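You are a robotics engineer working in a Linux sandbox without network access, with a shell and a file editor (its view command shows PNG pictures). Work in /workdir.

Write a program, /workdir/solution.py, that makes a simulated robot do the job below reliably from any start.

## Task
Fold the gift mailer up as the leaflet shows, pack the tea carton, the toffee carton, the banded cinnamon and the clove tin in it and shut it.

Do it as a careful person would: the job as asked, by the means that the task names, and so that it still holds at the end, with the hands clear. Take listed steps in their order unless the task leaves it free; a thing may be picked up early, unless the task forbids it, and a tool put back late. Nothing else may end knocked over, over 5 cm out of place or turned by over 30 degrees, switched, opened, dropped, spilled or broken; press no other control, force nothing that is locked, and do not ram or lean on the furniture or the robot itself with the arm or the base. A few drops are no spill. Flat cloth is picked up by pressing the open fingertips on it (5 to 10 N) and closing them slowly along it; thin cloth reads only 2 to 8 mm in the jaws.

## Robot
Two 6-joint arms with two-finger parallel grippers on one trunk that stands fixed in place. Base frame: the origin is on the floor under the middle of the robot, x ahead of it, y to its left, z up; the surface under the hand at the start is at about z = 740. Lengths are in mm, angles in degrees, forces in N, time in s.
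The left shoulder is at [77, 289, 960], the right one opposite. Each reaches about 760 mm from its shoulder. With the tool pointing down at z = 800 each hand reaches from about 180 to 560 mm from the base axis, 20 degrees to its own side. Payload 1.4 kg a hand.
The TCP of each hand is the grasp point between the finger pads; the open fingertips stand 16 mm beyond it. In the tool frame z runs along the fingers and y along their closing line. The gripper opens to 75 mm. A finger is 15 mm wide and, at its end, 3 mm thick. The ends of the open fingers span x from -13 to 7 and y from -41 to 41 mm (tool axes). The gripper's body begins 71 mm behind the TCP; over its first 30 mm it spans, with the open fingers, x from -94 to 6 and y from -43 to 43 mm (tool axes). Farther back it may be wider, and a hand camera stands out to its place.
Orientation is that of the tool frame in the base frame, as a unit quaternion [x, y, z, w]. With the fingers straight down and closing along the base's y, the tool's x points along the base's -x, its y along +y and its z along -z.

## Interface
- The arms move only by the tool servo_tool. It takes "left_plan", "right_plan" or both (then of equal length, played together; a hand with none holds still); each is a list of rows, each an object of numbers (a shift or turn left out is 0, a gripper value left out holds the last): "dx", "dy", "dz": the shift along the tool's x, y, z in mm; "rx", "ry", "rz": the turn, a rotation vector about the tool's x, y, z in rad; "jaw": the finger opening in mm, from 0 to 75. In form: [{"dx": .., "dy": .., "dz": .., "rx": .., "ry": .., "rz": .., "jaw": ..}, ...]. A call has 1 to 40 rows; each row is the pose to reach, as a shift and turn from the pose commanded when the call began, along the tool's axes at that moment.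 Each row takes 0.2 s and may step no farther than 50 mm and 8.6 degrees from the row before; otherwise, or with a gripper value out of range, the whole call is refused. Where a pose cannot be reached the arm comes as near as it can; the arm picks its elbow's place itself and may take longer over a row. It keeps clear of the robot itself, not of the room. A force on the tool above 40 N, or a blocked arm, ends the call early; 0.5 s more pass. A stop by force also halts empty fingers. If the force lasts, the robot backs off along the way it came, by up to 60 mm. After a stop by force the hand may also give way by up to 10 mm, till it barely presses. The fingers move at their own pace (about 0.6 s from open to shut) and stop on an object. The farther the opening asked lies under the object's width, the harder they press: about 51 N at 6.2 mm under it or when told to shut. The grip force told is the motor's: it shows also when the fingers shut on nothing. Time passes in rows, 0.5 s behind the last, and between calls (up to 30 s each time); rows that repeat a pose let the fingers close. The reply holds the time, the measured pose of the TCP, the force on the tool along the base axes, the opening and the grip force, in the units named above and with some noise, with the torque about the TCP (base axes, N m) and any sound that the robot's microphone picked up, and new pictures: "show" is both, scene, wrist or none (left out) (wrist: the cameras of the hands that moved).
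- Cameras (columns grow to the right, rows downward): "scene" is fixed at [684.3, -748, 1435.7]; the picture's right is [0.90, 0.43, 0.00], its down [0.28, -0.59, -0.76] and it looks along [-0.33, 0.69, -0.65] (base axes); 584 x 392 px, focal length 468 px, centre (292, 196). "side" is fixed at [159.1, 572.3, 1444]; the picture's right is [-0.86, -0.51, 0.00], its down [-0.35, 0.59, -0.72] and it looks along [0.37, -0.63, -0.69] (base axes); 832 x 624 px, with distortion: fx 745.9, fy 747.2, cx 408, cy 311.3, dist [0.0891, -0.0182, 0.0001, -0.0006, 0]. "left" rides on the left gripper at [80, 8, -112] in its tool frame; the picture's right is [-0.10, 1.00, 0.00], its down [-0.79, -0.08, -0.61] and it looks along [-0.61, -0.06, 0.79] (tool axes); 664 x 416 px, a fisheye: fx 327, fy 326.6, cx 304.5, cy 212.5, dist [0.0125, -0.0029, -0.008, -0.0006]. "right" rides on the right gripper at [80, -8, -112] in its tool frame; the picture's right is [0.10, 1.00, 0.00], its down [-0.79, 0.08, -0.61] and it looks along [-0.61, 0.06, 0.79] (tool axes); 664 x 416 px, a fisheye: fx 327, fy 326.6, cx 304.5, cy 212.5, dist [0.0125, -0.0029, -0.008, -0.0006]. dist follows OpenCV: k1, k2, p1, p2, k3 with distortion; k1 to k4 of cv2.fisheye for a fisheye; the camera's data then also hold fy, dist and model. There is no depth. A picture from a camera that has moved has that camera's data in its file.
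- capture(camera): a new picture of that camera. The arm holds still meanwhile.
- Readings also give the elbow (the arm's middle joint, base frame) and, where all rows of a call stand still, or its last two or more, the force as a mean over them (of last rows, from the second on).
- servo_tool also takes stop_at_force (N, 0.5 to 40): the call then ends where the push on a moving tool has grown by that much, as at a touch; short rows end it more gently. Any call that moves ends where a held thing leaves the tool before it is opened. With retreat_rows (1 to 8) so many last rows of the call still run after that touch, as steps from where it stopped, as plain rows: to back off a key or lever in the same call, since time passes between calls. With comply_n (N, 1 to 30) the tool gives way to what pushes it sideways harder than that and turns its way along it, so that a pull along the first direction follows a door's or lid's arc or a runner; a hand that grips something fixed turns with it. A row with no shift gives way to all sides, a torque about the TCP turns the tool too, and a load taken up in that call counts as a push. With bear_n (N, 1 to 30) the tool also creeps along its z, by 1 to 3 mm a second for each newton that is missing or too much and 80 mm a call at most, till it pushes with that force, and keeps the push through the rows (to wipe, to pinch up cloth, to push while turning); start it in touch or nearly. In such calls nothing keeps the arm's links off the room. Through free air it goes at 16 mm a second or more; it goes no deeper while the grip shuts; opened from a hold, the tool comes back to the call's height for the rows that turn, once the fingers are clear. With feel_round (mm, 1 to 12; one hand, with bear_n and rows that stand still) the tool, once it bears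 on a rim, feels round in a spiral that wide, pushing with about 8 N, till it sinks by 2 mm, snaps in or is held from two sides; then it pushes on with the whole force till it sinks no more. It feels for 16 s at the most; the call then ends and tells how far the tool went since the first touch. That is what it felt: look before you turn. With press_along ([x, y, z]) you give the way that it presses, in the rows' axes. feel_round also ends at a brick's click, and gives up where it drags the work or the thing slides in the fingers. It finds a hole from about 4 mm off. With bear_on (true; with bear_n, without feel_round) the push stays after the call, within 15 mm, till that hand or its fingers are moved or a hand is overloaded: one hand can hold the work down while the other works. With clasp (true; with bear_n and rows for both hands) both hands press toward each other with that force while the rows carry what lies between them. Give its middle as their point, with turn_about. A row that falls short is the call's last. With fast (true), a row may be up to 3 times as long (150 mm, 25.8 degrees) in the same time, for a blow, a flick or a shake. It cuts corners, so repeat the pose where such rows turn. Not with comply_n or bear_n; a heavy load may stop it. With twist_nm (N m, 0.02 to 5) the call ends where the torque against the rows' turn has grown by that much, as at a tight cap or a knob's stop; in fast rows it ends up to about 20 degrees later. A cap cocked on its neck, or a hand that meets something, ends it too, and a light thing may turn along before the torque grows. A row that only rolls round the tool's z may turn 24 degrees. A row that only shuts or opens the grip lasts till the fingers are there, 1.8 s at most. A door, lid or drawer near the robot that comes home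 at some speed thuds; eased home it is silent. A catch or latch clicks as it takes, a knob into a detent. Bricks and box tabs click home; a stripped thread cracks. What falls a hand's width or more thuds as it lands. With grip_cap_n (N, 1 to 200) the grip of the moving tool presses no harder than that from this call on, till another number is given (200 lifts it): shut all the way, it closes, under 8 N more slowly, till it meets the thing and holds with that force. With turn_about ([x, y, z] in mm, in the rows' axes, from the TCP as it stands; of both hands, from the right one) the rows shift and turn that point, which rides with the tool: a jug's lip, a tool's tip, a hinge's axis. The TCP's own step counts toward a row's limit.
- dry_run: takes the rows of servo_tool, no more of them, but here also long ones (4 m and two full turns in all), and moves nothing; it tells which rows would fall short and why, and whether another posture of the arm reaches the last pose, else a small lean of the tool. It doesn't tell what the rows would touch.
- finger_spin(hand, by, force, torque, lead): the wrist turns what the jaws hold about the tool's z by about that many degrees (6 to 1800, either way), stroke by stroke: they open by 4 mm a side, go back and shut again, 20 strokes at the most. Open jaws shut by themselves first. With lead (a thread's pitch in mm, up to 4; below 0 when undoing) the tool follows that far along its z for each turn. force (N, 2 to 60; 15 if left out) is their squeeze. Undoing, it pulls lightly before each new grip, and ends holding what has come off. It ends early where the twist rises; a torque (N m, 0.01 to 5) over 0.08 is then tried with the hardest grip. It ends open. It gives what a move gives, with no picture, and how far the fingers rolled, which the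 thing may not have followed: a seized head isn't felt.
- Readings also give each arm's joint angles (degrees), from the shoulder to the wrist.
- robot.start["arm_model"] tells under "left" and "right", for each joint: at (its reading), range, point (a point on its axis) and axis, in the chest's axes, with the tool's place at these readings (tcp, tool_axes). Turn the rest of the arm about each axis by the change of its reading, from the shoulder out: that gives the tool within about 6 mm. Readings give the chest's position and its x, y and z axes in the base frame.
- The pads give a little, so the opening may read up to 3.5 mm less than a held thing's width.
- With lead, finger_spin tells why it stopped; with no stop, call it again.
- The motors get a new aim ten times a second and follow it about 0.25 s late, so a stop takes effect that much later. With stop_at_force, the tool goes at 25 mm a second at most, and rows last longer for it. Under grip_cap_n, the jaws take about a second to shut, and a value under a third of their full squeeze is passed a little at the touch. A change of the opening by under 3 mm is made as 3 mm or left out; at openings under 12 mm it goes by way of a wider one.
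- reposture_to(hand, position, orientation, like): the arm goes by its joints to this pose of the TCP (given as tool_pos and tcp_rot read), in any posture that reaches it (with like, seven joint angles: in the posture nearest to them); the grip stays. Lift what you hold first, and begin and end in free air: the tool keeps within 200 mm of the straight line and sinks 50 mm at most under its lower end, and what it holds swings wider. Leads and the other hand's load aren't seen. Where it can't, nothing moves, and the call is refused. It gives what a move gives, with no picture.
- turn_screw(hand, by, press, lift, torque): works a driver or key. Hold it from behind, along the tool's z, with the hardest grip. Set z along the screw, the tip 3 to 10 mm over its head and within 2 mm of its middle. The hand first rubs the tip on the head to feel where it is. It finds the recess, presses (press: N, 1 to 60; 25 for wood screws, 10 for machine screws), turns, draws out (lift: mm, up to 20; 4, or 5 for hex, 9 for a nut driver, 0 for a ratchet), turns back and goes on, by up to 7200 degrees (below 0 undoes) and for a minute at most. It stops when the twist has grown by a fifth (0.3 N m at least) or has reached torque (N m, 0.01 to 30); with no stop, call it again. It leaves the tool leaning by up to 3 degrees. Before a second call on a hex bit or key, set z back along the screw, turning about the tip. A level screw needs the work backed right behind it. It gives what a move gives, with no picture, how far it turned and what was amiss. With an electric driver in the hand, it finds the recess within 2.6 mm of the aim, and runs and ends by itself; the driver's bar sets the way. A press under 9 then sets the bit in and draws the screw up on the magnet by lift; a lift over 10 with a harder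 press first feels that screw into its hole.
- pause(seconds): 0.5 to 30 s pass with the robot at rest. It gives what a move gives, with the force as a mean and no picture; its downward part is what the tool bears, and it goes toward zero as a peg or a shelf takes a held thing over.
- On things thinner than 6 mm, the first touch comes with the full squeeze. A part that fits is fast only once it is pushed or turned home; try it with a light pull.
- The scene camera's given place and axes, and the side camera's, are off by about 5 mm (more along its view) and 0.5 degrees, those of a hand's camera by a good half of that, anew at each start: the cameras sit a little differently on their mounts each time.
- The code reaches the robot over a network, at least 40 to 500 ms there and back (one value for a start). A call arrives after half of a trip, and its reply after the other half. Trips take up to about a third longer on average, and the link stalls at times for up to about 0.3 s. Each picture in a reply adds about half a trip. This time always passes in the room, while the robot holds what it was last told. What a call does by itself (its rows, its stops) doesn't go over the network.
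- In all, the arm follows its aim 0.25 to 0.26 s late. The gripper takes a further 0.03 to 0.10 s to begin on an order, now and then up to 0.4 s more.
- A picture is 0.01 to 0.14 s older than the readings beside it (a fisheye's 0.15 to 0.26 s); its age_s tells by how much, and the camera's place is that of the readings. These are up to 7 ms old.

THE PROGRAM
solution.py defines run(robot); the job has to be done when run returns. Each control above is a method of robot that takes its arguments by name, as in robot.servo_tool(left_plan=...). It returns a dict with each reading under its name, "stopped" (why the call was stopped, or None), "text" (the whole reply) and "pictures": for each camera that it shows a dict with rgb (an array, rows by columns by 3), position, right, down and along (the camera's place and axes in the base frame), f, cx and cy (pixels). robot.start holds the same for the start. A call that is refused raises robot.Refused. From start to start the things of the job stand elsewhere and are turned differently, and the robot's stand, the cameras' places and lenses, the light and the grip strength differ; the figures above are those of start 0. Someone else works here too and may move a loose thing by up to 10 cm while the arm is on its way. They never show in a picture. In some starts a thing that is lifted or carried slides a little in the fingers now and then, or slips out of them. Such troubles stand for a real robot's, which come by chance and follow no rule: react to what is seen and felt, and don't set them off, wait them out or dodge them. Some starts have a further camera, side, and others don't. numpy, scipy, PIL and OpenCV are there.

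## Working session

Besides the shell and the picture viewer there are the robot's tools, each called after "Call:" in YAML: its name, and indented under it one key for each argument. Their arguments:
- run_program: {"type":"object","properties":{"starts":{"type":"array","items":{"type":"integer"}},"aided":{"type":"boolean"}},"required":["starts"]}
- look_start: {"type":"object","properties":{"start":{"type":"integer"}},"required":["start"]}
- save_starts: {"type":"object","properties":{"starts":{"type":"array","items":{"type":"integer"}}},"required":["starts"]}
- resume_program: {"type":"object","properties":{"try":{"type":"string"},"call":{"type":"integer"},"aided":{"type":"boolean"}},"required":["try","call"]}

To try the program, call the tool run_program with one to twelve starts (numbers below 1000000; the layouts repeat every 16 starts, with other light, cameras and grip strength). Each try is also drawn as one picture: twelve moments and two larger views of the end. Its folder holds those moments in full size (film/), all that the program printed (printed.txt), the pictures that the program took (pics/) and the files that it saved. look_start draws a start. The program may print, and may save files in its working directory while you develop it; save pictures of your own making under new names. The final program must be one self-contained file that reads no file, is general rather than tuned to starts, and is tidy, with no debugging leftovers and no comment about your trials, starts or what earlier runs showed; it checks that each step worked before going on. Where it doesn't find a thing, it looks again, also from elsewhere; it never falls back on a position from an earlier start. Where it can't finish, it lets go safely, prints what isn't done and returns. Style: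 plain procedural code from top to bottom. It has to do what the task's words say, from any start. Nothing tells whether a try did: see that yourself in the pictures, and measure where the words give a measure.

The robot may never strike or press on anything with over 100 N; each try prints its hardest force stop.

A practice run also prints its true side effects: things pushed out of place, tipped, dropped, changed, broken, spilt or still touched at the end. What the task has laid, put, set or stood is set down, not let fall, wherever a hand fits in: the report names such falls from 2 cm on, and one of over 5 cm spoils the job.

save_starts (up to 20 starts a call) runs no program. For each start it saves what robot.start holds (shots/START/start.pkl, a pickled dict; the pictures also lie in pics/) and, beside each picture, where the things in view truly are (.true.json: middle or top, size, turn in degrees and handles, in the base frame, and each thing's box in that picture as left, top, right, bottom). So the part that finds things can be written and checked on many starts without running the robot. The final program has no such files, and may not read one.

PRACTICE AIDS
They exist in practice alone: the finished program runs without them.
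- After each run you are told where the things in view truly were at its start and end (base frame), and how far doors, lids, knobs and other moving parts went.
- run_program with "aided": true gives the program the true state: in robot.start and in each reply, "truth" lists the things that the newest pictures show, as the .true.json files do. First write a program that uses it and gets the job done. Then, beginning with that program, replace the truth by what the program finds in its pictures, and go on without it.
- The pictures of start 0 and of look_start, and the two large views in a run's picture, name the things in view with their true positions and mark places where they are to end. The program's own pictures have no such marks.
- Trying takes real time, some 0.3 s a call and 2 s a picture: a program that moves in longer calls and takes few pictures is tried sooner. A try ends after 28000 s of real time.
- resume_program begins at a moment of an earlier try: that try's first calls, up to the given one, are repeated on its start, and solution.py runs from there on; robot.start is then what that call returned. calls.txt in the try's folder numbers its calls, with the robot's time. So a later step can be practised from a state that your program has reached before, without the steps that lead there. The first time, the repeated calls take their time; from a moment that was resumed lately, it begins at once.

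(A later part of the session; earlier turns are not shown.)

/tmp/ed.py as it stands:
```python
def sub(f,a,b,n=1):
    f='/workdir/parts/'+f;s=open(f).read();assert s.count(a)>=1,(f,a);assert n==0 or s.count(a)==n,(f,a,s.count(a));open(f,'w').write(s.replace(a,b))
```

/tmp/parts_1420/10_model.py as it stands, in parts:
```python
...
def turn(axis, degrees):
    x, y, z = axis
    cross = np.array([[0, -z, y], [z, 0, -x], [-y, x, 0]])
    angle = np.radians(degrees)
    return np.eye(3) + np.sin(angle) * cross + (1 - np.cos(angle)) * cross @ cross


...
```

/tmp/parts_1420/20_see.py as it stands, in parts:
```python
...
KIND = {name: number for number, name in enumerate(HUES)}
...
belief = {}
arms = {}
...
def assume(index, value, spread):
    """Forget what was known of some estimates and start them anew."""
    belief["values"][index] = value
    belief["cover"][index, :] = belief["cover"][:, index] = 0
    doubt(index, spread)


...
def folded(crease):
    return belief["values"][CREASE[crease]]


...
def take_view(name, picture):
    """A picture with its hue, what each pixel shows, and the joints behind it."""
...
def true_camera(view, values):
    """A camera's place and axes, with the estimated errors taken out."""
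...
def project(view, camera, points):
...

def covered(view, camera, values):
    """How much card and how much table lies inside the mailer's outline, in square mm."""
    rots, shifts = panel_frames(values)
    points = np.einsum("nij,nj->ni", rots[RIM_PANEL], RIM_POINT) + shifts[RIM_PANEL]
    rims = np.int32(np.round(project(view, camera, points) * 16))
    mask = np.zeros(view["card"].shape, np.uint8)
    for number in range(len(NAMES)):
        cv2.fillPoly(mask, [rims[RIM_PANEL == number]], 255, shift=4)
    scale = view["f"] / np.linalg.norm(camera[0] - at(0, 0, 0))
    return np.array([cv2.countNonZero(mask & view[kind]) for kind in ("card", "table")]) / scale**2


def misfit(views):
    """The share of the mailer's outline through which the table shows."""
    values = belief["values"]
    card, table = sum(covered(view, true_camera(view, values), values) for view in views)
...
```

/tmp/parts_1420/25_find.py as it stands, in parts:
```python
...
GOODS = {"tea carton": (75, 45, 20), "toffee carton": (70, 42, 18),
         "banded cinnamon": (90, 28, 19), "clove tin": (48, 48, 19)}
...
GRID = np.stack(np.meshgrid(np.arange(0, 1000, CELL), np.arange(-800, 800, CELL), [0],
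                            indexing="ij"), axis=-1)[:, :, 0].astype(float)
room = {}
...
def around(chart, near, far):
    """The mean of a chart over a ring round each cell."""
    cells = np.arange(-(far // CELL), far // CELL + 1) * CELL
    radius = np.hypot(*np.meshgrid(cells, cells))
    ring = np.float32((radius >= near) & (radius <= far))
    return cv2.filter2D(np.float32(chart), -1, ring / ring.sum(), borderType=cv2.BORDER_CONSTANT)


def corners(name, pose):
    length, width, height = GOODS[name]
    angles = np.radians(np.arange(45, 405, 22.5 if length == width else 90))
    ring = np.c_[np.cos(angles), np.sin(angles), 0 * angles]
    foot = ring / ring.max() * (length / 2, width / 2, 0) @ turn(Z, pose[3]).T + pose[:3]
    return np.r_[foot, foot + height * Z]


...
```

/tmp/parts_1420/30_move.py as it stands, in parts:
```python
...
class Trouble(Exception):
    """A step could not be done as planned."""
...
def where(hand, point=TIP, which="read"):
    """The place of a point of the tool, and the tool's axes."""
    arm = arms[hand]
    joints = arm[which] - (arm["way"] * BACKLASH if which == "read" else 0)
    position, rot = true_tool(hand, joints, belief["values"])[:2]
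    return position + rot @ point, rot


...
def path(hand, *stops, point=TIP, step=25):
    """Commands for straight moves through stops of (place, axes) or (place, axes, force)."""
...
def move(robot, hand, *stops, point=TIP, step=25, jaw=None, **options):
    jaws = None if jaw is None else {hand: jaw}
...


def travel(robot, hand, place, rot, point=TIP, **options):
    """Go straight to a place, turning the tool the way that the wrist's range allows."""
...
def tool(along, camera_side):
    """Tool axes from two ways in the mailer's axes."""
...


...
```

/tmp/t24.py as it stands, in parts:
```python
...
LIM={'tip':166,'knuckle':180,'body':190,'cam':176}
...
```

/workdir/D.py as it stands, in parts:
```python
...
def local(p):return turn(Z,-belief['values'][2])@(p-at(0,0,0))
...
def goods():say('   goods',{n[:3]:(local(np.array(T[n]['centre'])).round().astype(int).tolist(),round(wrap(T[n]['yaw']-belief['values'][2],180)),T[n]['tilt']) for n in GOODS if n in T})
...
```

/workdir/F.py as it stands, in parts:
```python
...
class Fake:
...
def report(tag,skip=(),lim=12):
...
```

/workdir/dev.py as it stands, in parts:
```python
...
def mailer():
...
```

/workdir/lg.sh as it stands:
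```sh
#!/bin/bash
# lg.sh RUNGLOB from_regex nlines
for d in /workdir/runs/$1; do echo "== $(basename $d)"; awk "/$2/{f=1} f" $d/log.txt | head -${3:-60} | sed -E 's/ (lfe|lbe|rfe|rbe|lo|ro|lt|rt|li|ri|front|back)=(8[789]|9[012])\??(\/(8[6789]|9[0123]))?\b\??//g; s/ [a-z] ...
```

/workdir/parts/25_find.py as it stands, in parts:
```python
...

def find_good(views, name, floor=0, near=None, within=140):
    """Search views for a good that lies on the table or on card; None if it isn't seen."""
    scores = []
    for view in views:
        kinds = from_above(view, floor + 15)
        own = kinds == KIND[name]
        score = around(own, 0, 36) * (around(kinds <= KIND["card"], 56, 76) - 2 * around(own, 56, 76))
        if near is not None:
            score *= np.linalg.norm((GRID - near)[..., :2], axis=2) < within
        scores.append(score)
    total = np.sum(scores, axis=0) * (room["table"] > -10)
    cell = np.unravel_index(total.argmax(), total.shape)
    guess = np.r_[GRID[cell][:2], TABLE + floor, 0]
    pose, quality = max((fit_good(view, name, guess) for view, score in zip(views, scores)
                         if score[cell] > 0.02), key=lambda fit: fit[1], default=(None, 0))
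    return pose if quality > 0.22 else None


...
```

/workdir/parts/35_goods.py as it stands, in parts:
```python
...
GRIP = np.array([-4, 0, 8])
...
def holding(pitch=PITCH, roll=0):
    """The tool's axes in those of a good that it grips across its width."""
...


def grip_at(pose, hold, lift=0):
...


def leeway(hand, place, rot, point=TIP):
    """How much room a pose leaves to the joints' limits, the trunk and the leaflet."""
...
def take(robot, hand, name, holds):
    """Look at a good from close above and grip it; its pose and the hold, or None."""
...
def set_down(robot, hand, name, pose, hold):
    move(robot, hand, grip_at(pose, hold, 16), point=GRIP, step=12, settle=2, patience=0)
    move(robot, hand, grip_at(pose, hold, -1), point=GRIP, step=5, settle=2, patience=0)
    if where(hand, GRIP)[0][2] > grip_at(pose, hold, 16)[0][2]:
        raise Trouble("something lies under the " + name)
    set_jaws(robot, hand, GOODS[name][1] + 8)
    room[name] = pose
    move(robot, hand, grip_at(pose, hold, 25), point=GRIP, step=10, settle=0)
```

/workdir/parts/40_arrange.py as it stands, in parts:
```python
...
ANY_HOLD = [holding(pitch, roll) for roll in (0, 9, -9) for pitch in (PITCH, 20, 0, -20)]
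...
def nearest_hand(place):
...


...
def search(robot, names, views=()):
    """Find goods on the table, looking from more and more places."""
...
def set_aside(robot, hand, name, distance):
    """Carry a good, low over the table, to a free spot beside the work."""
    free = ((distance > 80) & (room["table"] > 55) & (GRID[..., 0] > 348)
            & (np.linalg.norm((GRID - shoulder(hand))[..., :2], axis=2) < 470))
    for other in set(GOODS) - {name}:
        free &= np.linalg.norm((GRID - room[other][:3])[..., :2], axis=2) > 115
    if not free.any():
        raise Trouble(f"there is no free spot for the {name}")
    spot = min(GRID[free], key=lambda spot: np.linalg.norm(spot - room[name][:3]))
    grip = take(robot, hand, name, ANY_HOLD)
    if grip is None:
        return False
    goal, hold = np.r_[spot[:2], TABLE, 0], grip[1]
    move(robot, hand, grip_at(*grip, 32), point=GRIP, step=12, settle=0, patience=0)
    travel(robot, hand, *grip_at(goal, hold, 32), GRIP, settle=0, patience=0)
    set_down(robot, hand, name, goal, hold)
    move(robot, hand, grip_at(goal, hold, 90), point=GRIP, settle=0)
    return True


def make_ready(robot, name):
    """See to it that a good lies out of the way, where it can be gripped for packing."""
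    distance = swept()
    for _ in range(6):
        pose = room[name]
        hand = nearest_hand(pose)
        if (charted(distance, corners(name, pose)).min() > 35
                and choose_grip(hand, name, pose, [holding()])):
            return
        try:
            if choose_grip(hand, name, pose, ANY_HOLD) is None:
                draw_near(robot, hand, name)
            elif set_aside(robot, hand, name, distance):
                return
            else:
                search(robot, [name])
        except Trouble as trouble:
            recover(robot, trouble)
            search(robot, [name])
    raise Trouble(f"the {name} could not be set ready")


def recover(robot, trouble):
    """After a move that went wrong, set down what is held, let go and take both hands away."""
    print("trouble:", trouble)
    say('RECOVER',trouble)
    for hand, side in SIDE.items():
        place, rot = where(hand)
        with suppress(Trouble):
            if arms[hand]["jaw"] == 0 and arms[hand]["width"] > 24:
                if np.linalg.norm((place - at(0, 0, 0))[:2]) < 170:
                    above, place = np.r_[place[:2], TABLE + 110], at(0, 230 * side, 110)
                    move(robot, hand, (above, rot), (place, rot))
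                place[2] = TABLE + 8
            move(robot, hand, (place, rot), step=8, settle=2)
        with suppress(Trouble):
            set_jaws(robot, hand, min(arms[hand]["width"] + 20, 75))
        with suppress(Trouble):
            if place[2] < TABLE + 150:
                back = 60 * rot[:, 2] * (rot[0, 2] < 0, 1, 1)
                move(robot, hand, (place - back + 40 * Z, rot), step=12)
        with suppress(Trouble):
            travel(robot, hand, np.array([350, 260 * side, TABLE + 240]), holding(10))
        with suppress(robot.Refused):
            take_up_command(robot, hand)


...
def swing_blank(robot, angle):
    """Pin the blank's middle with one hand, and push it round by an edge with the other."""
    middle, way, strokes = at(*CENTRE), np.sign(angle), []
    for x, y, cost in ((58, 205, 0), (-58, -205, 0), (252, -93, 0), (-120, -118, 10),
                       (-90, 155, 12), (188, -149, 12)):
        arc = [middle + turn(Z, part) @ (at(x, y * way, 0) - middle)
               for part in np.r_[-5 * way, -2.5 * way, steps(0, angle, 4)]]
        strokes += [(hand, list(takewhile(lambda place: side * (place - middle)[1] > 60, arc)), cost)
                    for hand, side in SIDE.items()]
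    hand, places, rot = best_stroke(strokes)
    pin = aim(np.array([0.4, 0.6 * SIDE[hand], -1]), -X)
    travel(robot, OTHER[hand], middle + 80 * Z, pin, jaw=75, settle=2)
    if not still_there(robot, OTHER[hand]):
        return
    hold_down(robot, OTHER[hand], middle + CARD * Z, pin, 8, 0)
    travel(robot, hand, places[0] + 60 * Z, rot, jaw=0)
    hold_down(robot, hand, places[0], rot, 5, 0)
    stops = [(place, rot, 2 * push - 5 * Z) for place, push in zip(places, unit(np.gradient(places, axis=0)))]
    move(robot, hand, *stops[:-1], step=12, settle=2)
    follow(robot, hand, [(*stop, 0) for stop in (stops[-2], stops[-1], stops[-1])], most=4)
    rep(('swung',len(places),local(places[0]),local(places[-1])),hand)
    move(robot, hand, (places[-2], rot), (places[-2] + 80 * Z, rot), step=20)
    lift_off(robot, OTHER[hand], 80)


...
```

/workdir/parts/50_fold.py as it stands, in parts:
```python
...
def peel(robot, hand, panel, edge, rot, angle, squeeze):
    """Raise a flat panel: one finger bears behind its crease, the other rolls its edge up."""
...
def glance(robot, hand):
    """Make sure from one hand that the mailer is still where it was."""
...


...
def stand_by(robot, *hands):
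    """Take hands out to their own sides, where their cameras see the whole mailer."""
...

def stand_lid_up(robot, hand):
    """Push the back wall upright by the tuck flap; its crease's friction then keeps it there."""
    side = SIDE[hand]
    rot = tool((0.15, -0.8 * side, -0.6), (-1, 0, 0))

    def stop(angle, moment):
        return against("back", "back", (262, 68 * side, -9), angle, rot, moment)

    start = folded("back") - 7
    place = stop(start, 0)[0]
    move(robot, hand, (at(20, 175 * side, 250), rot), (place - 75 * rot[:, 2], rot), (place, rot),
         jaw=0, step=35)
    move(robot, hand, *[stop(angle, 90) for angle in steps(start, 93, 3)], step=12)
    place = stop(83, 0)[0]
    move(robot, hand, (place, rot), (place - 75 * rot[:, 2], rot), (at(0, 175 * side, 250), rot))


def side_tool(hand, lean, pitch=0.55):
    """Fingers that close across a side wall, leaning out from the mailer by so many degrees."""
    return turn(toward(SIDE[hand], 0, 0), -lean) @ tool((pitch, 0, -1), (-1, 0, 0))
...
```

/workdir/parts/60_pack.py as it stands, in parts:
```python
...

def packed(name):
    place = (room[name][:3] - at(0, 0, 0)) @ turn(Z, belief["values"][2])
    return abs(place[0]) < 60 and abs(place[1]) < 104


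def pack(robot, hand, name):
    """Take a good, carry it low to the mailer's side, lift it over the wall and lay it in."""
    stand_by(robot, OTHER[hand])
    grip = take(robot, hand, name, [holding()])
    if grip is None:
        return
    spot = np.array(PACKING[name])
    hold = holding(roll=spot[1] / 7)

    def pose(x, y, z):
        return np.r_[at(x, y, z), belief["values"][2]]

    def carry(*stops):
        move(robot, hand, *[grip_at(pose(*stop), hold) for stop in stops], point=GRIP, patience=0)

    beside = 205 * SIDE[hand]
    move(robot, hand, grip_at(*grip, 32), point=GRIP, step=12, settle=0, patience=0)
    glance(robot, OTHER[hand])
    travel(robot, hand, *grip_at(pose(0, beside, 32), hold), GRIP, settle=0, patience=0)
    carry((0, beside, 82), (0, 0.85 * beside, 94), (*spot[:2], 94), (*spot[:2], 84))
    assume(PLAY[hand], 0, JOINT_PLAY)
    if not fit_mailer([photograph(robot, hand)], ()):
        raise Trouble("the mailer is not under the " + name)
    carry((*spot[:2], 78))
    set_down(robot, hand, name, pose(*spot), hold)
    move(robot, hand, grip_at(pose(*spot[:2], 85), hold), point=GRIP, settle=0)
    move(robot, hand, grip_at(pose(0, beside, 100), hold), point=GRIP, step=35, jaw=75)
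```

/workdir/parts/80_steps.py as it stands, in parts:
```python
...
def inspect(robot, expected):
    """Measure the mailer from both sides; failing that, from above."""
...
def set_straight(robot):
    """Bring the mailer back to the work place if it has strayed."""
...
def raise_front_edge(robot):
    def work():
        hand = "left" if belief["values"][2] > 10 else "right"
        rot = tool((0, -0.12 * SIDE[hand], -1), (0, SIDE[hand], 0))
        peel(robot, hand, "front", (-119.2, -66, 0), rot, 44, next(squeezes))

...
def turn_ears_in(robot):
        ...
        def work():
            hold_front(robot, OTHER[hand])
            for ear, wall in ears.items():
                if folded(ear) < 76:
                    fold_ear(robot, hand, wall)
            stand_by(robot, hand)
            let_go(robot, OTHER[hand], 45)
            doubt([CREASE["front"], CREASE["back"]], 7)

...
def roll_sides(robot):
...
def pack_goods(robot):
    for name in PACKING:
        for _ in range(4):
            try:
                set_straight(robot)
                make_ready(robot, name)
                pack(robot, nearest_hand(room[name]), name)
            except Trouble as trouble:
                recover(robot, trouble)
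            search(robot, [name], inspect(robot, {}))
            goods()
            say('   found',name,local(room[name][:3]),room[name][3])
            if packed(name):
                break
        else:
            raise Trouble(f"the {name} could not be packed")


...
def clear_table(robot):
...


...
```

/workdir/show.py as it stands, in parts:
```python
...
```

```bash
cd /workdir && awk '/SAVED roll_sides/{f=1} f' runs/089_start58/log.txt | sed -n '9,24p' | cut -c1-110; ./lg.sh 089_start59 'SAVED clear' 34 130 | grep -v "^f [0-9]*\(le\|ri\) " ; sed -n '/^KIND/,/^def project/p' parts/20_see.py | head -60
```

```text
   found banded cinnamon [-28.5  72.8   0. ] -86.4
seen toffee carton [492.  480.5 740.    0. ] [494.0, 482.0, 749.0] 0.0
held l [107.3 484.8  16.8] F [ 1.   0.6 -1.9] w 42.4 9.0 [411 -6 2] front=90 back=89 lfe=90? lbe=90? lo=90? lt
  fit ['74le', '75ri', '76sc'] 887 0.51 mis 0.002 [411 -6 2][406.9  -9.    2.6] front=90?/89 back=89?/90 lid=-
   goods {'tea': ([44, 389, 10], -2, 0), 'tof': ([109, 493, 9], -3, 0), 'ban': ([-61, -371, 9], -15, 0), 'clo'
   found toffee carton [107.7 500.6   0. ] -7.105427357601002e-15
seen toffee carton [491.5 487.  740.    0. ] [494.0, 488.0, 749.0] 0.0
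held l [107.6 490.7  16.9] F [ 0.5  0.5 -1.4] w 42.1 9.0 [411 -6 2] front=90 back=89 lfe=90? lbe=90? lo=90? lt
  fit ['77le', '78ri', '79sc'] 888 0.56 mis 0.001 [411 -6 2][406.9  -9.3   2.6] front=90?/89 back=89?/90 lid=-
   goods {'tea': ([44, 390, 10], -2, 0), 'tof': ([104, 498, 9], -4, 0), 'ban': ([-60, -370, 9], -15, 0), 'clo'
   found toffee carton [ 99.8 505.3   0. ] 0.0
seen toffee carton [445.5 474.  740.    0. ] [449.0, 475.0, 749.0] -1.0
held l [ 57.3 480.3  12.1] F [-0.3 -0.2  0.6] w 41.3 7.4 [411 -6 2] front=90 back=89 lfe=90? lbe=90? lo=90? lt
  fit ['80ri'] 308 0.51 mis 0.002 [411 -6 2][406.5  -8.2   2.4] front=90/89 back=89/90 lid=-1/-2 lfe=90?/90 lb
  fit ['81le'] 164 0.51 mis 0.003 [411 -6 2][406.9 -10.    2.4] front=90/89 back=89/90 lid=-1/-2 lfe=90/90 lbe
  fit ['82le', '83ri', '84sc'] 861 0.53 mis 0.002 [411 -8 2][407.4 -10.7   2.7] front=90?/89 back=89?/90 lid=-
== 089_start59
SAVED clear_table call 58 t 113.3 [406 49 -43][401.6 45.5 -43. ]
(swung, 14, ([ 74.6, 202.4, 0. ]), ([-86.6, 158.1, 0. ])) l [-81.3 163.4 5.8] F [-4.3 -4.5 -3.6] w 0.0 40.1 [371 41 -10]
f 8le, 9ri, 10sc 1669 0.28 mis 0.000 [373 42 -10][369.1 40.1 -9.8]
(dragged, 16, ([48.5, -0.4, 2.8]), ([ 75.9, -33.5, 2.8])) r [ 74.6 -38.6 -3.1] F [ 3.8 -4.5 -10.3] w 74.9 0.0 [389 15 -11]
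f 12le, 13ri, 14sc 1676 0.29 mis 0.000 [389 14 -11][385.5 12.7 -11. ]
(swung, 6, ([ 76. , 204.5, 0. ]), ([ 18.9, 205.1, 0. ])) l [ 36.8 206.8 6.9] F [-7.1 -0.6 -7.9] w 0.0 39.5 [384 13 -6]
f 16le, 17ri, 18sc 1707 0.27 mis 0.001 [385 14 -6][381.6 11.5 -6.2]
(swung, 5, ([ 76.1, 203.9, 0. ]), ([ 36.1, 206. , 0. ])) l [ 64.1 205.4 7.1] F [-7.9 0.1 -7.3] w 0.0 40.0 [385 14 -6]
f 20le, 21ri, 22sc 1683 0.25 mis 0.000 [385 14 -6][381.8 12.2 -5.8]
(swung, 5, ([ 75.9, 204.1, 0. ]), ([ 37.3, 206.2, 0. ])) l [ 66.5 205.2 6.6] F [-8. -0. -6.7] w 0.0 30.6 [385 14 -6]
f 24le, 25ri, 26sc 1683 0.25 mis 0.000 [385 14 -5][381.3 11.9 -5.4]
(swung, 5, ([ 75.8, 204. , 0. ]), ([ 38.6, 206.2, 0. ])) l [ 64.3 206.4 6.9] F [-7.5 -0.3 -8.1] w 0.0 39.9 [385 15 -5]
f 28le, 29ri, 30sc 1695 0.24 mis 0.000 [385 15 -5][381.5 13. -5.2]
(swung, 5, ([ 75.5, 204.3, 0. ]), ([ 39.2, 206.5, 0. ])) l [ 68.5 206.6 7. ] F [-7.9 -0. -7. ] w 0.0 38.3 [385 15 -5]
f 32le, 33ri, 34sc 1700 0.23 mis 0.000 [385 16 -5][381.2 13.1 -4.9]
(swung, 5, ([ 75.5, 204. , 0. ]), ([ 40.3, 206.3, 0. ])) l [ 68.1 204.1 7. ] F [-7.8 0.3 -6.7] w 0.0 40.6 [385 16 -5]
f 36le, 37ri, 38sc 1688 0.24 mis 0.000 [384 16 -4][381. 13. -4.5]
(swung, 5, ([ 75.3, 203.9, 0. ]), ([ 41.5, 206.1, 0. ])) l [ 68.1 204.1 7.1] F [-7.6 0.4 -7.1] w 0.0 40.0 [385 16 -5]
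f 40le, 41ri, 42sc 1715 0.23 mis 0.000 [385 16 -4][381. 13.6 -4.4]
SAVED lay_blank call 213 t 419.9 [385 16 -4][381. 13.6 -4.4]
shut r [-92.8 -68.2 -2.4] F [ 0.2 0. -22. ] w 63.5 10.6 [381 16 -5]
rolled r [-76.4 -69.5 13.6] F [ 1.3 0.4 -20.2] w 48.3 0.1 [383 16 -5] front=6
RECOVER the fingers slipped off the front wall
f 44le, 45ri, 46sc 1478 0.34 mis 0.001 [379 12 -6][376. 8.6 -5.8] front=6?/4
KIND = {name: number for number, name in enumerate(HUES)}
JOINT_PLAY = np.array([0.1, 0.12, 0.12, 0.25, 0.25, 0.25])
BACKLASH = np.array([0.17, 0.08, 0.06, 0.06, 0.1, 0.06])
belief = {}
arms = {}


def start_belief():
    build = [1, 1.5, 1.5, 2.5, 1.5, 1.5, 5, 5, 5, 3, 3, 0.7, 0.7]
    spread = np.r_[300, 300, 90, np.full(16, 0.2), build, build, JOINT_PLAY, JOINT_PLAY,
                   np.tile([2.5, 2.5, 4, 0.35, 0.35, 0.35], 2), np.tile([5, 5, 8, 0.5, 0.5, 0.5], 2)]
    belief.update(values=np.zeros(len(spread)), cover=np.diag(spread**2))


def assume(index, value, spread):
    """Forget what was known of some estimates and start them anew."""
    belief["values"][index] = value
    belief["cover"][index, :] = belief["cover"][:, index] = 0
    doubt(index, spread)


def doubt(index, spread):
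    index = np.arange(len(belief["values"]))[index]
    belief["cover"][index, index] += np.square(spread)


def folded(crease):
    return belief["values"][CREASE[crease]]


def true_tool(hand, joints, values):
    """Where the tool really is: the joints' zeros, the arm's seat and its links are all off."""
    error = values[BUILD[hand]]
    position, rot, points, axes = forward(hand, joints + error[:6] + values[PLAY[hand]])
    slides = np.vstack([X, Y, Z, unit(points[2] - points[1]), unit(points[3] - points[2])])
    seat = turn(X, error[11]) @ turn(Y, error[12])
    position = points[0] + seat @ (position + error[6:11] @ slides - points[0])
    return position, seat @ rot, points, axes, slides


def take_view(name, picture):
    """A picture with its hue, what each pixel shows, and the joints behind it."""
    rgb = gaussian_filter(picture["rgb"].astype(np.float32), (0.7, 0.7, 0))
    light = rgb.sum(axis=2) + 20
    hue = (rgb[..., :2] - rgb[..., 1:]) / light[..., None]
    off = np.array([np.hypot(hue[..., 0] - a, hue[..., 1] - b) for a, b in HUES.values()])
    view = dict(picture, name=name, hue=hue, light=light, kind=np.uint8(off.argmin(axis=0)),
                card=np.uint8((off[KIND["card"]] < 0.045) & (light > 80)),
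                table=np.uint8(off[KIND["table"]] < 0.06))
    if name in SIDE:
        arm = arms[name]
        view.update(read=forward(name, arm["read"]), joints=arm["read"] - arm["way"] * BACKLASH)
    return view


def true_camera(view, values):
    """A camera's place and axes, with the estimated errors taken out."""
    name = view["name"]
    eye, axes = np.array(view["position"]), np.c_[view["right"], view["down"], view["along"]]
    if name in SIDE:
```

```bash
cd /workdir && ls runs/089_start62/film; python show.py 089_start62 3 f07 f08 f09 f10 Do049 Do051
```

```text
00_0s.png
01_32s.png
02_77s.png
03_131s.png
04_177s.png
05_241s.png
06_330s.png
07_426s.png
08_527s.png
09_619s.png
10_709s.png
11_729s.png
```

View /tmp/g.png

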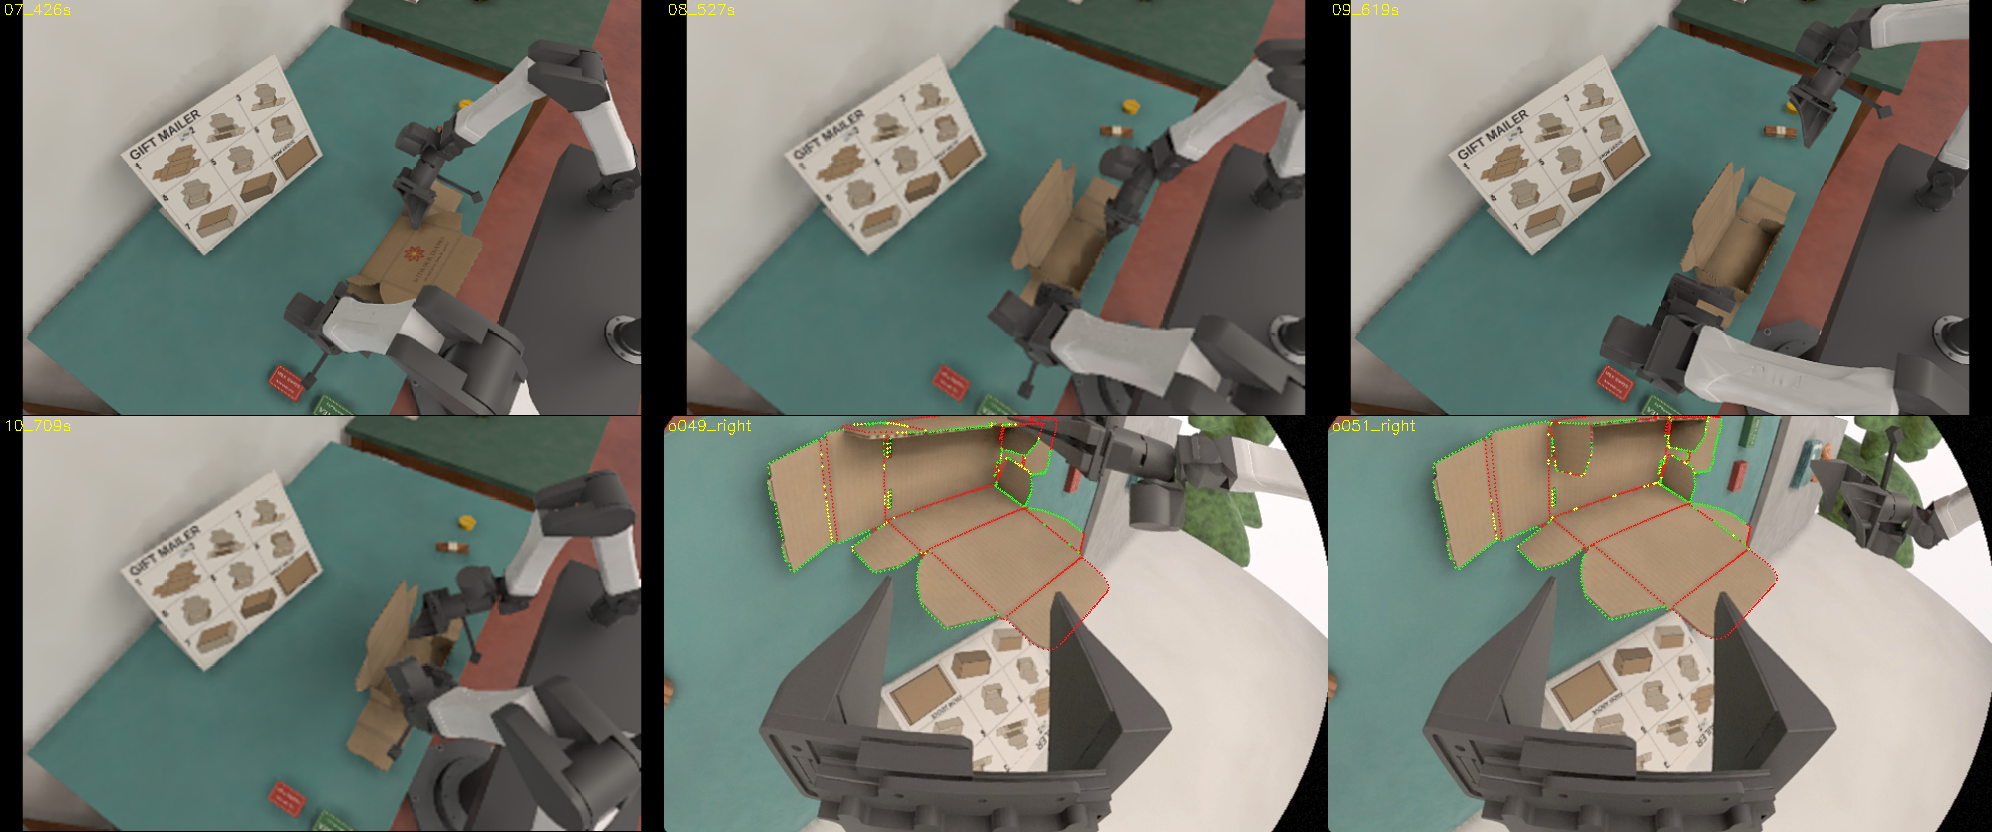

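```bash
cd /workdir && for d in runs/08[689]_*; do awk '/SAVED raise_back/{f=1} /SAVED turn_ears/{f=0} f' $d/log.txt | grep "fit \['[0-9]*\(le\|ri\)'\]\|NOT DONE\|^!!" | grep -v "take that pose" | sed -E "s/.*NOT DONE.*/ND/; s/^!!.*/STOP/; s/.*'[0-9]+(le|ri)'.*\] (front=[^ ]* )?back=([-0-9]*)\??\/([-0-9]*).* lbe=([-0-9]*).* rbe=([-0-9]*).*/\1 b\3\/\4 l\5 r\6;/" | tr '\n' ' ' | cut -c1-150 | sed "s/^/$(basename $d) /"; echo -n " => "; grep "SAVED turn_ears" $d/log.txt | grep -o " \(back\|lbe\|rbe\|lfe\|rfe\|front\)=[-0-9]*" | tr -d '\n'; echo; done | grep -v "^ => $"
```

```text
086_start17 le b87/90 l-18 r-18; ri b75/75 l88 r-18; STOP 
 =>  front=84 back=72 lfe=93 lbe=87 rfe=93 rbe=88
086_start22 le b87/91 l-20 r-20; ri b75/75 l86 r-20; 
 =>  front=84 back=72 lfe=93 lbe=86 rfe=93 rbe=88
086_start29 ri b88/91 l-22 r-22; le b86/88 l-22 r-22; ri b76/76 l91 r-22; ND ri b74/73 l91 r-17; 
 =>  front=83 back=70 lfe=93 lbe=91 rfe=92 rbe=90
088_start32 le b85/89 l-16 r-16; ri b75/75 l90 r-16; 
 =>  front=83 back=69 lfe=93 lbe=89 rfe=93 rbe=90
088_start34 le b86/90 l-19 r-19; ri b76/77 l88 r-19; 
 =>  front=84 back=72 lfe=93 lbe=87 rfe=93 rbe=88
088_start37 le b86/89 l-16 r-16; ri b72/73 l87 r-16; STOP 
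 =>  front=83 back=72 lfe=93 lbe=87 rfe=93 rbe=92
088_start40 ri b89/92 l-23 r-23; le b86/88 l-23 r-23; ri b79/81 l88 r-23; 
 =>  front=84 back=73 lfe=93 lbe=88 rfe=93 rbe=91
088_start44 le b87/90 l-18 r-18; ri b76/77 l89 r-18; 
 =>  front=84 back=71 lfe=93 lbe=89 rfe=93 rbe=88
088_start47 le b87/90 l-18 r-18; ri b74/74 l88 r-18; ND ri b70/70 l88 r-14; 
 =>  front=84 back=72 lfe=93 lbe=88 rfe=92 rbe=90
089_start49 le b87/90 l-18 r-18; ri b74/75 l88 r-18; 
 =>  front=84 back=72 lfe=93 lbe=88 rfe=93 rbe=89
089_start51 le b89/92 l-24 r-24; ri b77/78 l87 r-24; 
 =>  front=83 back=75 lfe=93 lbe=87 rfe=92 rbe=83
089_start54 le b86/89 l-17 r-17; ri b75/75 l88 r-17; 
 =>  front=83 back=70 lfe=93 lbe=88 rfe=93 rbe=88
089_start58 le b87/89 l-16 r-16; ri b73/73 l87 r-16; 
 =>  front=84 back=73 lfe=93 lbe=87 rfe=93 rbe=91
089_start59 le b86/89 l-15 r-15; ri b74/75 l89 r-15; 
 =>  front=83 back=69 lfe=93 lbe=89 rfe=93 rbe=87
089_start60 ri b86/90 l-17 r-17; le b84/86 l-17 r-17; ri b74/74 l90 r-17; 
 =>  front=83 back=71 lfe=93 lbe=90 rfe=93 rbe=87
089_start62 ri b88/90 l-19 r-19; le b83/86 l-19 r-18; ri b76/77 l88 r-18; ND ri b80/81 l88 r-22; ND ri b72/72 l88 r-16; ND 
```

```bash
cd /tmp && sed -n '/^HUES/,/^KIND/p' /workdir/parts/20_see.py; sed -n '1,45p' /workdir/parts/25_find.py; cat > t29.py <<'E'
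import sys;sys.path.insert(0,'/workdir')
from D import *
def load(f):
    v,st=pickle.load(open(f,'rb'));b,a,t=pickle.loads(st);belief.update(b);arms.update(a);T.update(t)
    w=take_view(v['name'],v);w.update({k:v[k] for k in('read','joints') if k in v});return w
if __name__=='__main__':
  ims=[]
  for f in('58/v071','58/v072','58/v073','60/v064','60/v065','60/v066'):
    w=load(f'/workdir/runs/089_start{f}.pk');im=w['rgb'][...,::-1].copy();im[w['kind']==KIND['banded cinnamon']]=(255,0,255)
    c=np.zeros((416,664,3),np.uint8);c[:im.shape[0],:im.shape[1]]=im;ims.append(c)
  cv2.imwrite('/tmp/g.png',np.vstack([np.hstack(ims[:3]),np.hstack(ims[3:])]))
E
python t29.py
```

```text
HUES = {"table": (-0.135, 0.015), "card": (0.07, 0.085), "grey": (0, 0.015),
        "tea carton": (-0.135, 0.14), "toffee carton": (0.28, 0.03),
        "banded cinnamon": (0.17, 0.11), "clove tin": (0.11, 0.24)}
KIND = {name: number for number, name in enumerate(HUES)}


# ----------------------------------------------------------------- finding
# A good's pose is the middle of its foot and the turn of its length: x, y, z, degrees.

GOODS = {"tea carton": (75, 45, 20), "toffee carton": (70, 42, 18),
         "banded cinnamon": (90, 28, 19), "clove tin": (48, 48, 19)}
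TRUNK = 187
CELL = 4
GRID = np.stack(np.meshgrid(np.arange(0, 1000, CELL), np.arange(-800, 800, CELL), [0],
                            indexing="ij"), axis=-1)[:, :, 0].astype(float)
room = {}


def from_above(view, height):
    """What a view shows at each cell of a level plane; grey where it shows nothing."""
    camera = true_camera(view, belief["values"])
    points = GRID + (TABLE + height) * Z
    kinds = read(view["kind"] + 1, project(view, camera, points), 0) - 1
    ahead = unit(points - camera[0]) @ camera[1][:, 2] > (0.3 if view["name"] in SIDE else 0.65)
    return np.where(ahead & (kinds >= 0), kinds, KIND["grey"])


def around(chart, near, far):
    """The mean of a chart over a ring round each cell."""
    cells = np.arange(-(far // CELL), far // CELL + 1) * CELL
    radius = np.hypot(*np.meshgrid(cells, cells))
    ring = np.float32((radius >= near) & (radius <= far))
    return cv2.filter2D(np.float32(chart), -1, ring / ring.sum(), borderType=cv2.BORDER_CONSTANT)


def corners(name, pose):
    length, width, height = GOODS[name]
    angles = np.radians(np.arange(45, 405, 22.5 if length == width else 90))
    ring = np.c_[np.cos(angles), np.sin(angles), 0 * angles]
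    foot = ring / ring.max() * (length / 2, width / 2, 0) @ turn(Z, pose[3]).T + pose[:3]
    return np.r_[foot, foot + height * Z]


def fit_good(view, name, pose):
    """The pose near a guess where a good's outline best covers its colour, and how well."""
    camera = true_camera(view, belief["values"])
    own = np.uint8(view["kind"] == KIND[name])
    ground = (view["kind"] == KIND["table"]) | cv2.erode(view["card"], np.ones((5, 5)))
```

View /tmp/g.png

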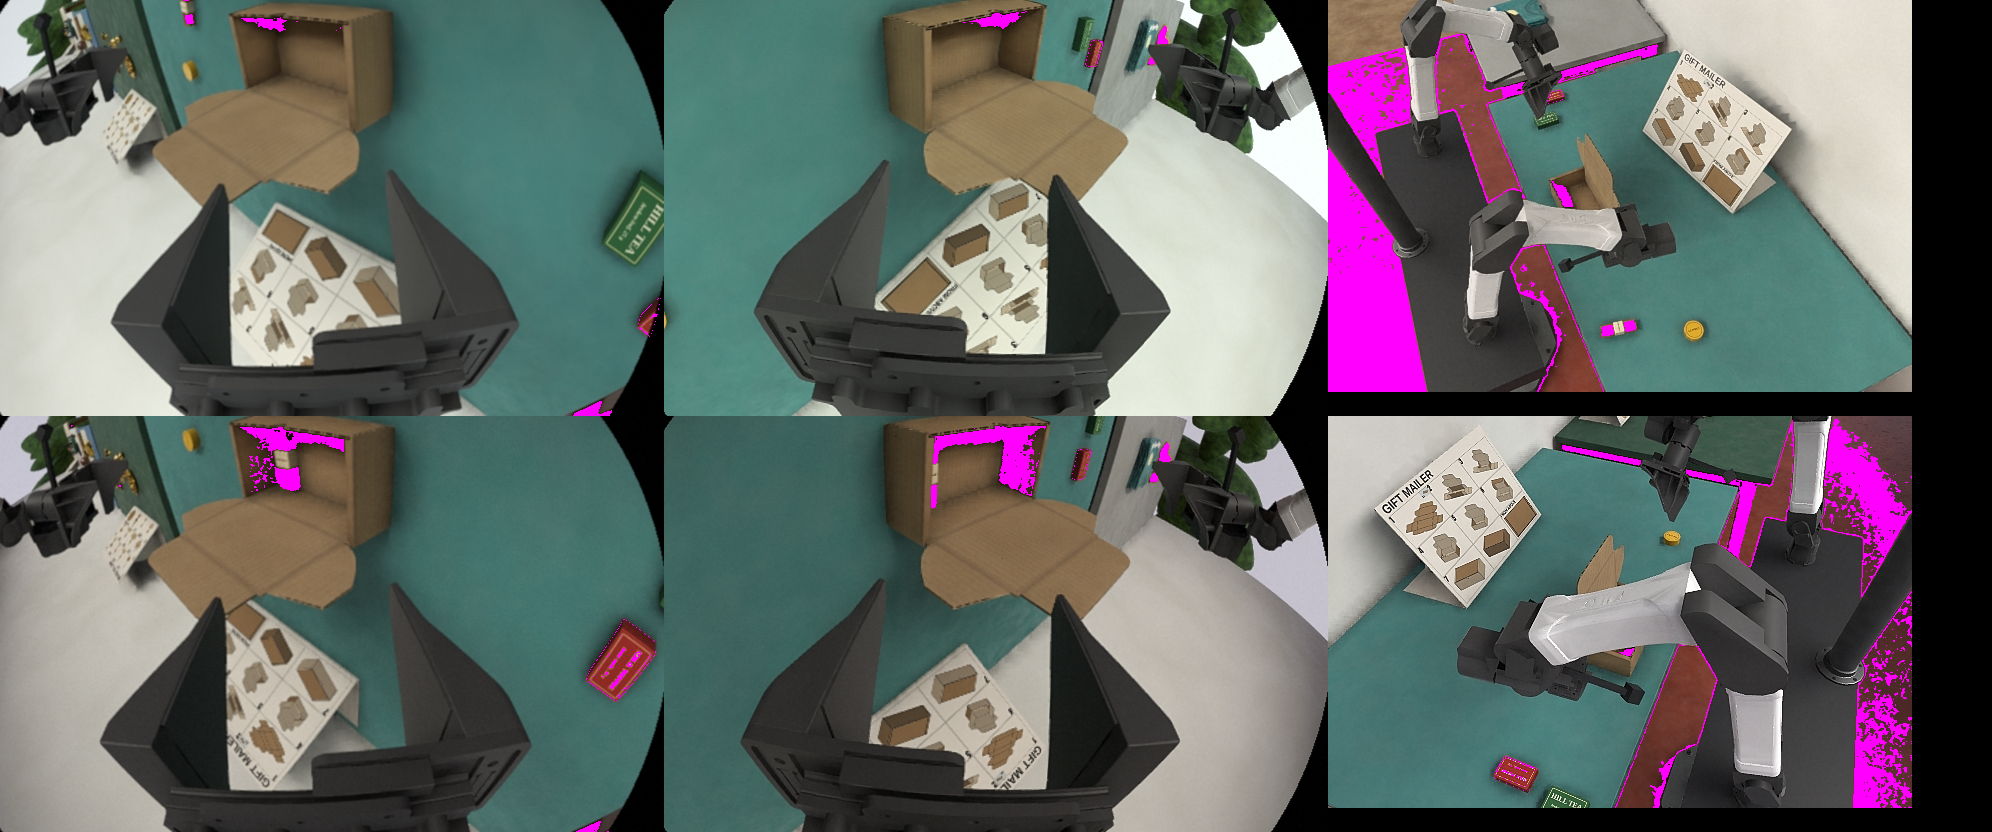

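```bash
cd /tmp && cat > t30.py <<'E'
from t29 import *
def mask(w,pts):
    cam=true_camera(w,belief['values']);return cv2.fillConvexPoly(np.zeros_like(w['kind']),cv2.convexHull(np.int32(project(w,cam,pts))),1)>0
for d in sorted(glob.glob('/workdir/runs/08[89]_*')):
  n=0
  for f in sorted(glob.glob(d+'/v*.pk'))[50:]:
    v,st=pickle.load(open(f,'rb'));b,a,t=pickle.loads(st)
    c=t['banded cinnamon'];m=t['gift mailer']
    if v['name']!='left' or a['left']['jaw']!=75 or abs(c['centre'][1])>90 or abs(c['centre'][2]-752)>2:continue
    w=load(f);off=belief['values'][:2]-m['centre'][:2]
    cm=mask(w,corners('banded cinnamon',np.r_[c['centre'][:2]+off,743,c['yaw']]));bm=mask(w,np.array([at(x,y,z) for x in(-56,56) for y in(-96,96) for z in(0,63)]))
    own=w['kind']==KIND['banded cinnamon'];A=own&cm;B=own&bm&~(cv2.dilate(np.uint8(cm),np.ones((9,9)))>0)
    q=lambda M:(M.sum(),*( (np.percentile(w['hue'][M][:,0],(25,50,75,95))*100).round().astype(int).tolist(),int(np.median(w['hue'][M][:,1])*100),np.percentile(w['light'][M],(25,50,95)).astype(int).tolist()) ) if M.sum() else 0
    print(d[-2:],'cin',q(A),'shadow',q(B),'card',(np.median(w['hue'][w['card']>0],axis=0)*100).round(),int(np.median(w['light'][w['card']>0])));break
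E
python t30.py | sed 's/np.int64//g'
```

```text
32 cin ((972), [16, 18, 19, 22], 11, [105, 169, 319]) shadow ((732), [12, 12, 13, 14], 12, [122, 143, 165]) card [6. 9.] 430
34 cin ((928), [18, 19, 21, 24], 12, [99, 140, 242]) shadow ((2099), [12, 13, 13, 15], 11, [122, 149, 202]) card [ 9. 10.] 335
37 cin ((792), [13, 14, 15, 19], 11, [100, 157, 268]) shadow ((41), [12, 13, 13, 14], 13, [51, 63, 79]) card [3. 8.] 380
40 cin ((866), [16, 17, 19, 22], 11, [95, 138, 286]) shadow ((190), [12, 12, 12, 13], 11, [111, 127, 139]) card [6. 9.] 397
44 cin ((910), [16, 18, 20, 24], 11, [98, 140, 250]) shadow ((580), [12, 13, 13, 14], 11, [107, 123, 160]) card [8. 8.] 349
47 cin ((908), [15, 17, 18, 21], 9, [75, 114, 196]) shadow ((158), [12, 13, 14, 16], 10, [65, 76, 117]) card [6. 8.] 274
49 cin ((1056), [15, 17, 19, 23], 11, [105, 168, 315]) shadow ((227), [12, 12, 13, 14], 12, [110, 128, 187]) card [6. 9.] 446
51 cin ((853), [16, 18, 19, 22], 11, [88, 117, 207]) shadow ((68), [12, 12, 12, 12], 11, [122, 123, 129]) card [7. 9.] 298
54 cin ((993), [16, 18, 19, 23], 12, [113, 165, 295]) shadow ((595), [12, 13, 13, 14], 12, [127, 140, 166]) card [7. 9.] 413
59 cin ((907), [16, 18, 20, 23], 12, [83, 121, 215]) shadow ((312), [12, 12, 12, 13], 11, [113, 128, 139]) card [8. 9.] 308
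60 cin ((912), [16, 18, 20, 24], 11, [92, 128, 227]) shadow ((838), [12, 13, 13, 14], 11, [103, 113, 174]) card [7. 9.] 330
```

```bash
cd /workdir && PYTHONPATH=/tmp python - <<'E'
from ed import sub
sub('20_see.py','''def covered(view, camera, values):
    """How much card and how much table lies inside the mailer's outline, in square mm."""
    rots''','''def silhouette(view, camera, values):
    rots''')
sub('20_see.py','''        cv2.fillPoly(mask, [rims[RIM_PANEL == number]], 255, shift=4)
''','''        cv2.fillPoly(mask, [rims[RIM_PANEL == number]], 255, shift=4)
    return mask


def covered(view, camera, values):
    """How much card and how much table lies inside the mailer's outline, in square mm."""
    mask = silhouette(view, camera, values)
''')
sub('25_find.py','''def find_good(views, name, floor=0, near=None, within=140):
    """Search views for a good that lies on the table or on card; None if it isn't seen."""
    scores = []
''','''def without_mailer(view):
    """A view with the mailer painted over, as the shade in it has the cinnamon's colour."""
    mask = silhouette(view, true_camera(view, belief["values"]), belief["values"])
    return dict(view, kind=np.where(mask, np.uint8(KIND["card"]), view["kind"]))


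def find_good(views, name, floor=0, near=None, within=140):
    """Search views for a good that lies on the table or on card; None if it isn't seen."""
    if floor == 0 and folded("front") > 50:
        views = [without_mailer(view) for view in views]
    scores = []
''')
sub('25_find.py','''        score = around(own, 0, 36) * (around(kinds <= KIND["card"], 56, 76) - 2 * around(own, 56, 76))
''','''        score = (around(1.5 * own - 0.5 * (kinds > KIND["grey"]), 0, 36).clip(0)
                 * (around(kinds <= KIND["card"], 56, 76) - 2 * around(own, 56, 76)))
''')
sub('60_pack.py','''def packed(name):
    place = (room[name][:3] - at(0, 0, 0)) @ turn(Z, belief["values"][2])
    return abs(place[0]) < 60 and abs(place[1]) < 104


''','''def fell_inside(robot, name):
    """Find a good again that was missed or lost, and tell whether it lies in the mailer."""
    views = inspect(robot, {})
    try:
        search(robot, [name], views)
    except Trouble:
        if find_good(views, name, CARD, at(0, 0, 0), 110) is None:
            raise
        return True
    return False


''')
sub('60_pack.py','''    if grip is None:
        return
''','''    if grip is None:
        raise Trouble(f"the {name} was not gripped")
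''')
sub('80_steps.py','''        for _ in range(4):
            try:
                set_straight(robot)
                make_ready(robot, name)
                pack(robot, nearest_hand(room[name]), name)
            except Trouble as trouble:
                recover(robot, trouble)
            search(robot, [name], inspect(robot, {}))
            goods()
            say('   found',name,local(room[name][:3]),room[name][3])
            if packed(name):
                break
        else:
            raise Trouble(f"the {name} could not be packed")
''','''        for _ in range(6):
            try:
                set_straight(robot)
                make_ready(robot, name)
                pack(robot, nearest_hand(room[name]), name)
                break
            except Trouble as trouble:
                recover(robot, trouble)
                if fell_inside(robot, name):
                    break
                say('   found',name,local(room[name][:3]),room[name][3])
        else:
            raise Trouble(f"the {name} could not be packed")
        inspect(robot, {})
        goods()
''')
sub('35_goods.py','''    if where(hand, GRIP)[0][2] > grip_at(pose, hold, 16)[0][2]:
        raise Trouble("something lies under the " + name)
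''','''    if where(hand, GRIP)[0][2] > grip_at(pose, hold, 16)[0][2]:
        raise Trouble("something lies under the " + name)
    if arms[hand]["width"] < GOODS[name][1] - 12:
        raise Trouble(f"the {name} is no longer in the fingers")
''')
sub('40_arrange.py','''    if not free.any():
        raise Trouble(f"there is no free spot for the {name}")
    spot = min(GRID[free], key=lambda spot: np.linalg.norm(spot - room[name][:3]))
    grip = take(robot, hand, name, ANY_HOLD)
    if grip is None:
        return False
    goal, hold = np.r_[spot[:2], TABLE, 0], grip[1]
''','''    spots = sorted(GRID[free][::3], key=lambda spot: np.linalg.norm(spot - room[name][:3]))
    goals = (np.r_[spot[:2], TABLE, 0] for spot in spots)
    goal = next((goal for goal in goals if min(
        leeway(hand, *grip_at(goal, holding(), lift), GRIP) for lift in (0, 80)) > 18), None)
    if goal is None:
        raise Trouble(f"there is no free spot for the {name}")
    grip = take(robot, hand, name, ANY_HOLD)
    if grip is None:
        return False
    hold = grip[1]
''')
sub('40_arrange.py','''    stops = [(place, rot, 2 * push - 5 * Z) for''','''    places[:, 2] = where(hand)[0][2]
    stops = [(place, rot, 3 * push - 4 * Z) for''')
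sub('40_arrange.py','''def recover(robot, trouble):''','''def make_way(robot, hand):
    travel(robot, hand, np.array([330, 290 * SIDE[hand], TABLE + 240]), holding(10))


def recover(robot, trouble):''')
sub('40_arrange.py','''            travel(robot, hand, np.array([350, 260 * side, TABLE + 240]), holding(10))
''','''            make_way(robot, hand)
''')
sub('80_steps.py','''        peel(robot, hand, "front",''','''        make_way(robot, OTHER[hand])
        peel(robot, hand, "front",''')
sub('50_fold.py','''    move(robot, hand, (place, rot), (place - 75 * rot[:, 2], rot), (at(0, 175 * side, 250), rot))
''','''    move(robot, hand, (place, rot), (place - 75 * rot[:, 2], rot), (at(0, 175 * side, 250), rot))
    stand_by(robot, hand)
    assume(CREASE["back"], 87, 5)
    glance(robot, hand)
''')
sub('80_steps.py','''                stand_lid_up(robot, hand)
                stand_by(robot, hand)
                assume(CREASE["back"], 87, 5)
                glance(robot, hand)
''','''                stand_lid_up(robot, hand)
''')
sub('80_steps.py','''            for ear, wall in ears.items():
''','''            if folded("back") < 84 and folded(f"{hand} back ear") < 76:
                stand_lid_up(robot, hand)
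            for ear, wall in ears.items():
''')
E
cd /tmp && cat > t31.py <<'E'
from t29 import *
bad=0
for d in sorted(glob.glob('/workdir/runs/08[89]_*')):
    vs=[load(f'{d}/v{i:03d}.pk') for i in range(1,7) if os.path.exists(f'{d}/v{i:03d}.pk')]
    load(f'{d}/v003.pk');t=dict(T);st=pickle.load(open(d+'/clear_table.pkl','rb'));belief.update(st[1]);room.update(st[4])
    vs=[v for v in vs if 1]
    out=[]
    for n in GOODS:
        p=find_good(vs,n);out.append('None' if p is None else round(np.linalg.norm(p[:2]-t[n]['centre'][:2])))
    print(d[-2:],len(vs),out,end='; ')
print()
for s,ids in((58,(71,72,73)),(60,(64,65,66)),(59,(111,112,113))):
    room.update(pickle.load(open(f'/workdir/runs/089_start{s}/roll_sides.pkl','rb'))[4])
    vs=[load(f'/workdir/runs/089_start{s}/v{i:03d}.pk') for i in ids];n='banded cinnamon'
    print(s,find_good(vs,n),find_good(vs,n,CARD,at(0,0,0),110),T[n]['centre'])
E
python t31.py; cat > t32.py <<'E'
from t24 import *
LIM['knuckle']=166
for pl in((315,-24,31),(349,-9,16),(357,-16,19),(352,-20,11)):
    r=Fake(*pl);stand_by(r,'left','right');make_way(r,'right');REC.clear()
    peel(r,'left','front',(-119.2,-66,0),tool((0,-.12,-1),(0,1,0)),44,10);report(str(pl),lim=-5)
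E
python t32.py
```

```text
32 6 [3, 3, 3, 3]; 34 6 [2, 1, 1, 2]; 37 6 [4, 2, 4, 4]; 40 6 [6, 5, 7, 6]; 41 6 [6, 6, 5, 4]; 42 6 [5, 6, 7, 7]; 44 6 [2, 2, 2, 3]; 47 6 [3, 4, 2, 3]; 49 6 [8, 6, 6, 5]; 51 6 [6, 4, 3, 3]; 54 6 [2, 2, 4, 2]; 56 6 [6, 7, 3, 2]; 57 6 [4, 5, 5, 4]; 58 6 [7, 6, 6, 5]; 59 6 [5, 4, 5, 5]; 60 6 [6, 2, 5, 5]; 61 6 [4, 5, 2, 2]; 62 6 [5, 3, 6, 6]; 
58 [ 359.  -384.   740.   -10.8] [374.   60.  742.8  91.8] [363.0, -382.0, 749.0]
60 [ 688. -754.  740.    0.] [410.  -76.  742.8  16.2] [404.0, -64.0, 752.0]
59 [796. 708. 740.   0.] [391.   97.  742.8  27. ] [390.0, -60.0, 752.0]
(315, -24, 31) l n=75 room 27(J4) apart 10
(349, -9, 16) l n=78 room 4(J4) apart 32
(357, -16, 19) l n=77 room 8(J4) apart 21
(352, -20, 11) l n=78 room 4(J4) apart 31
```

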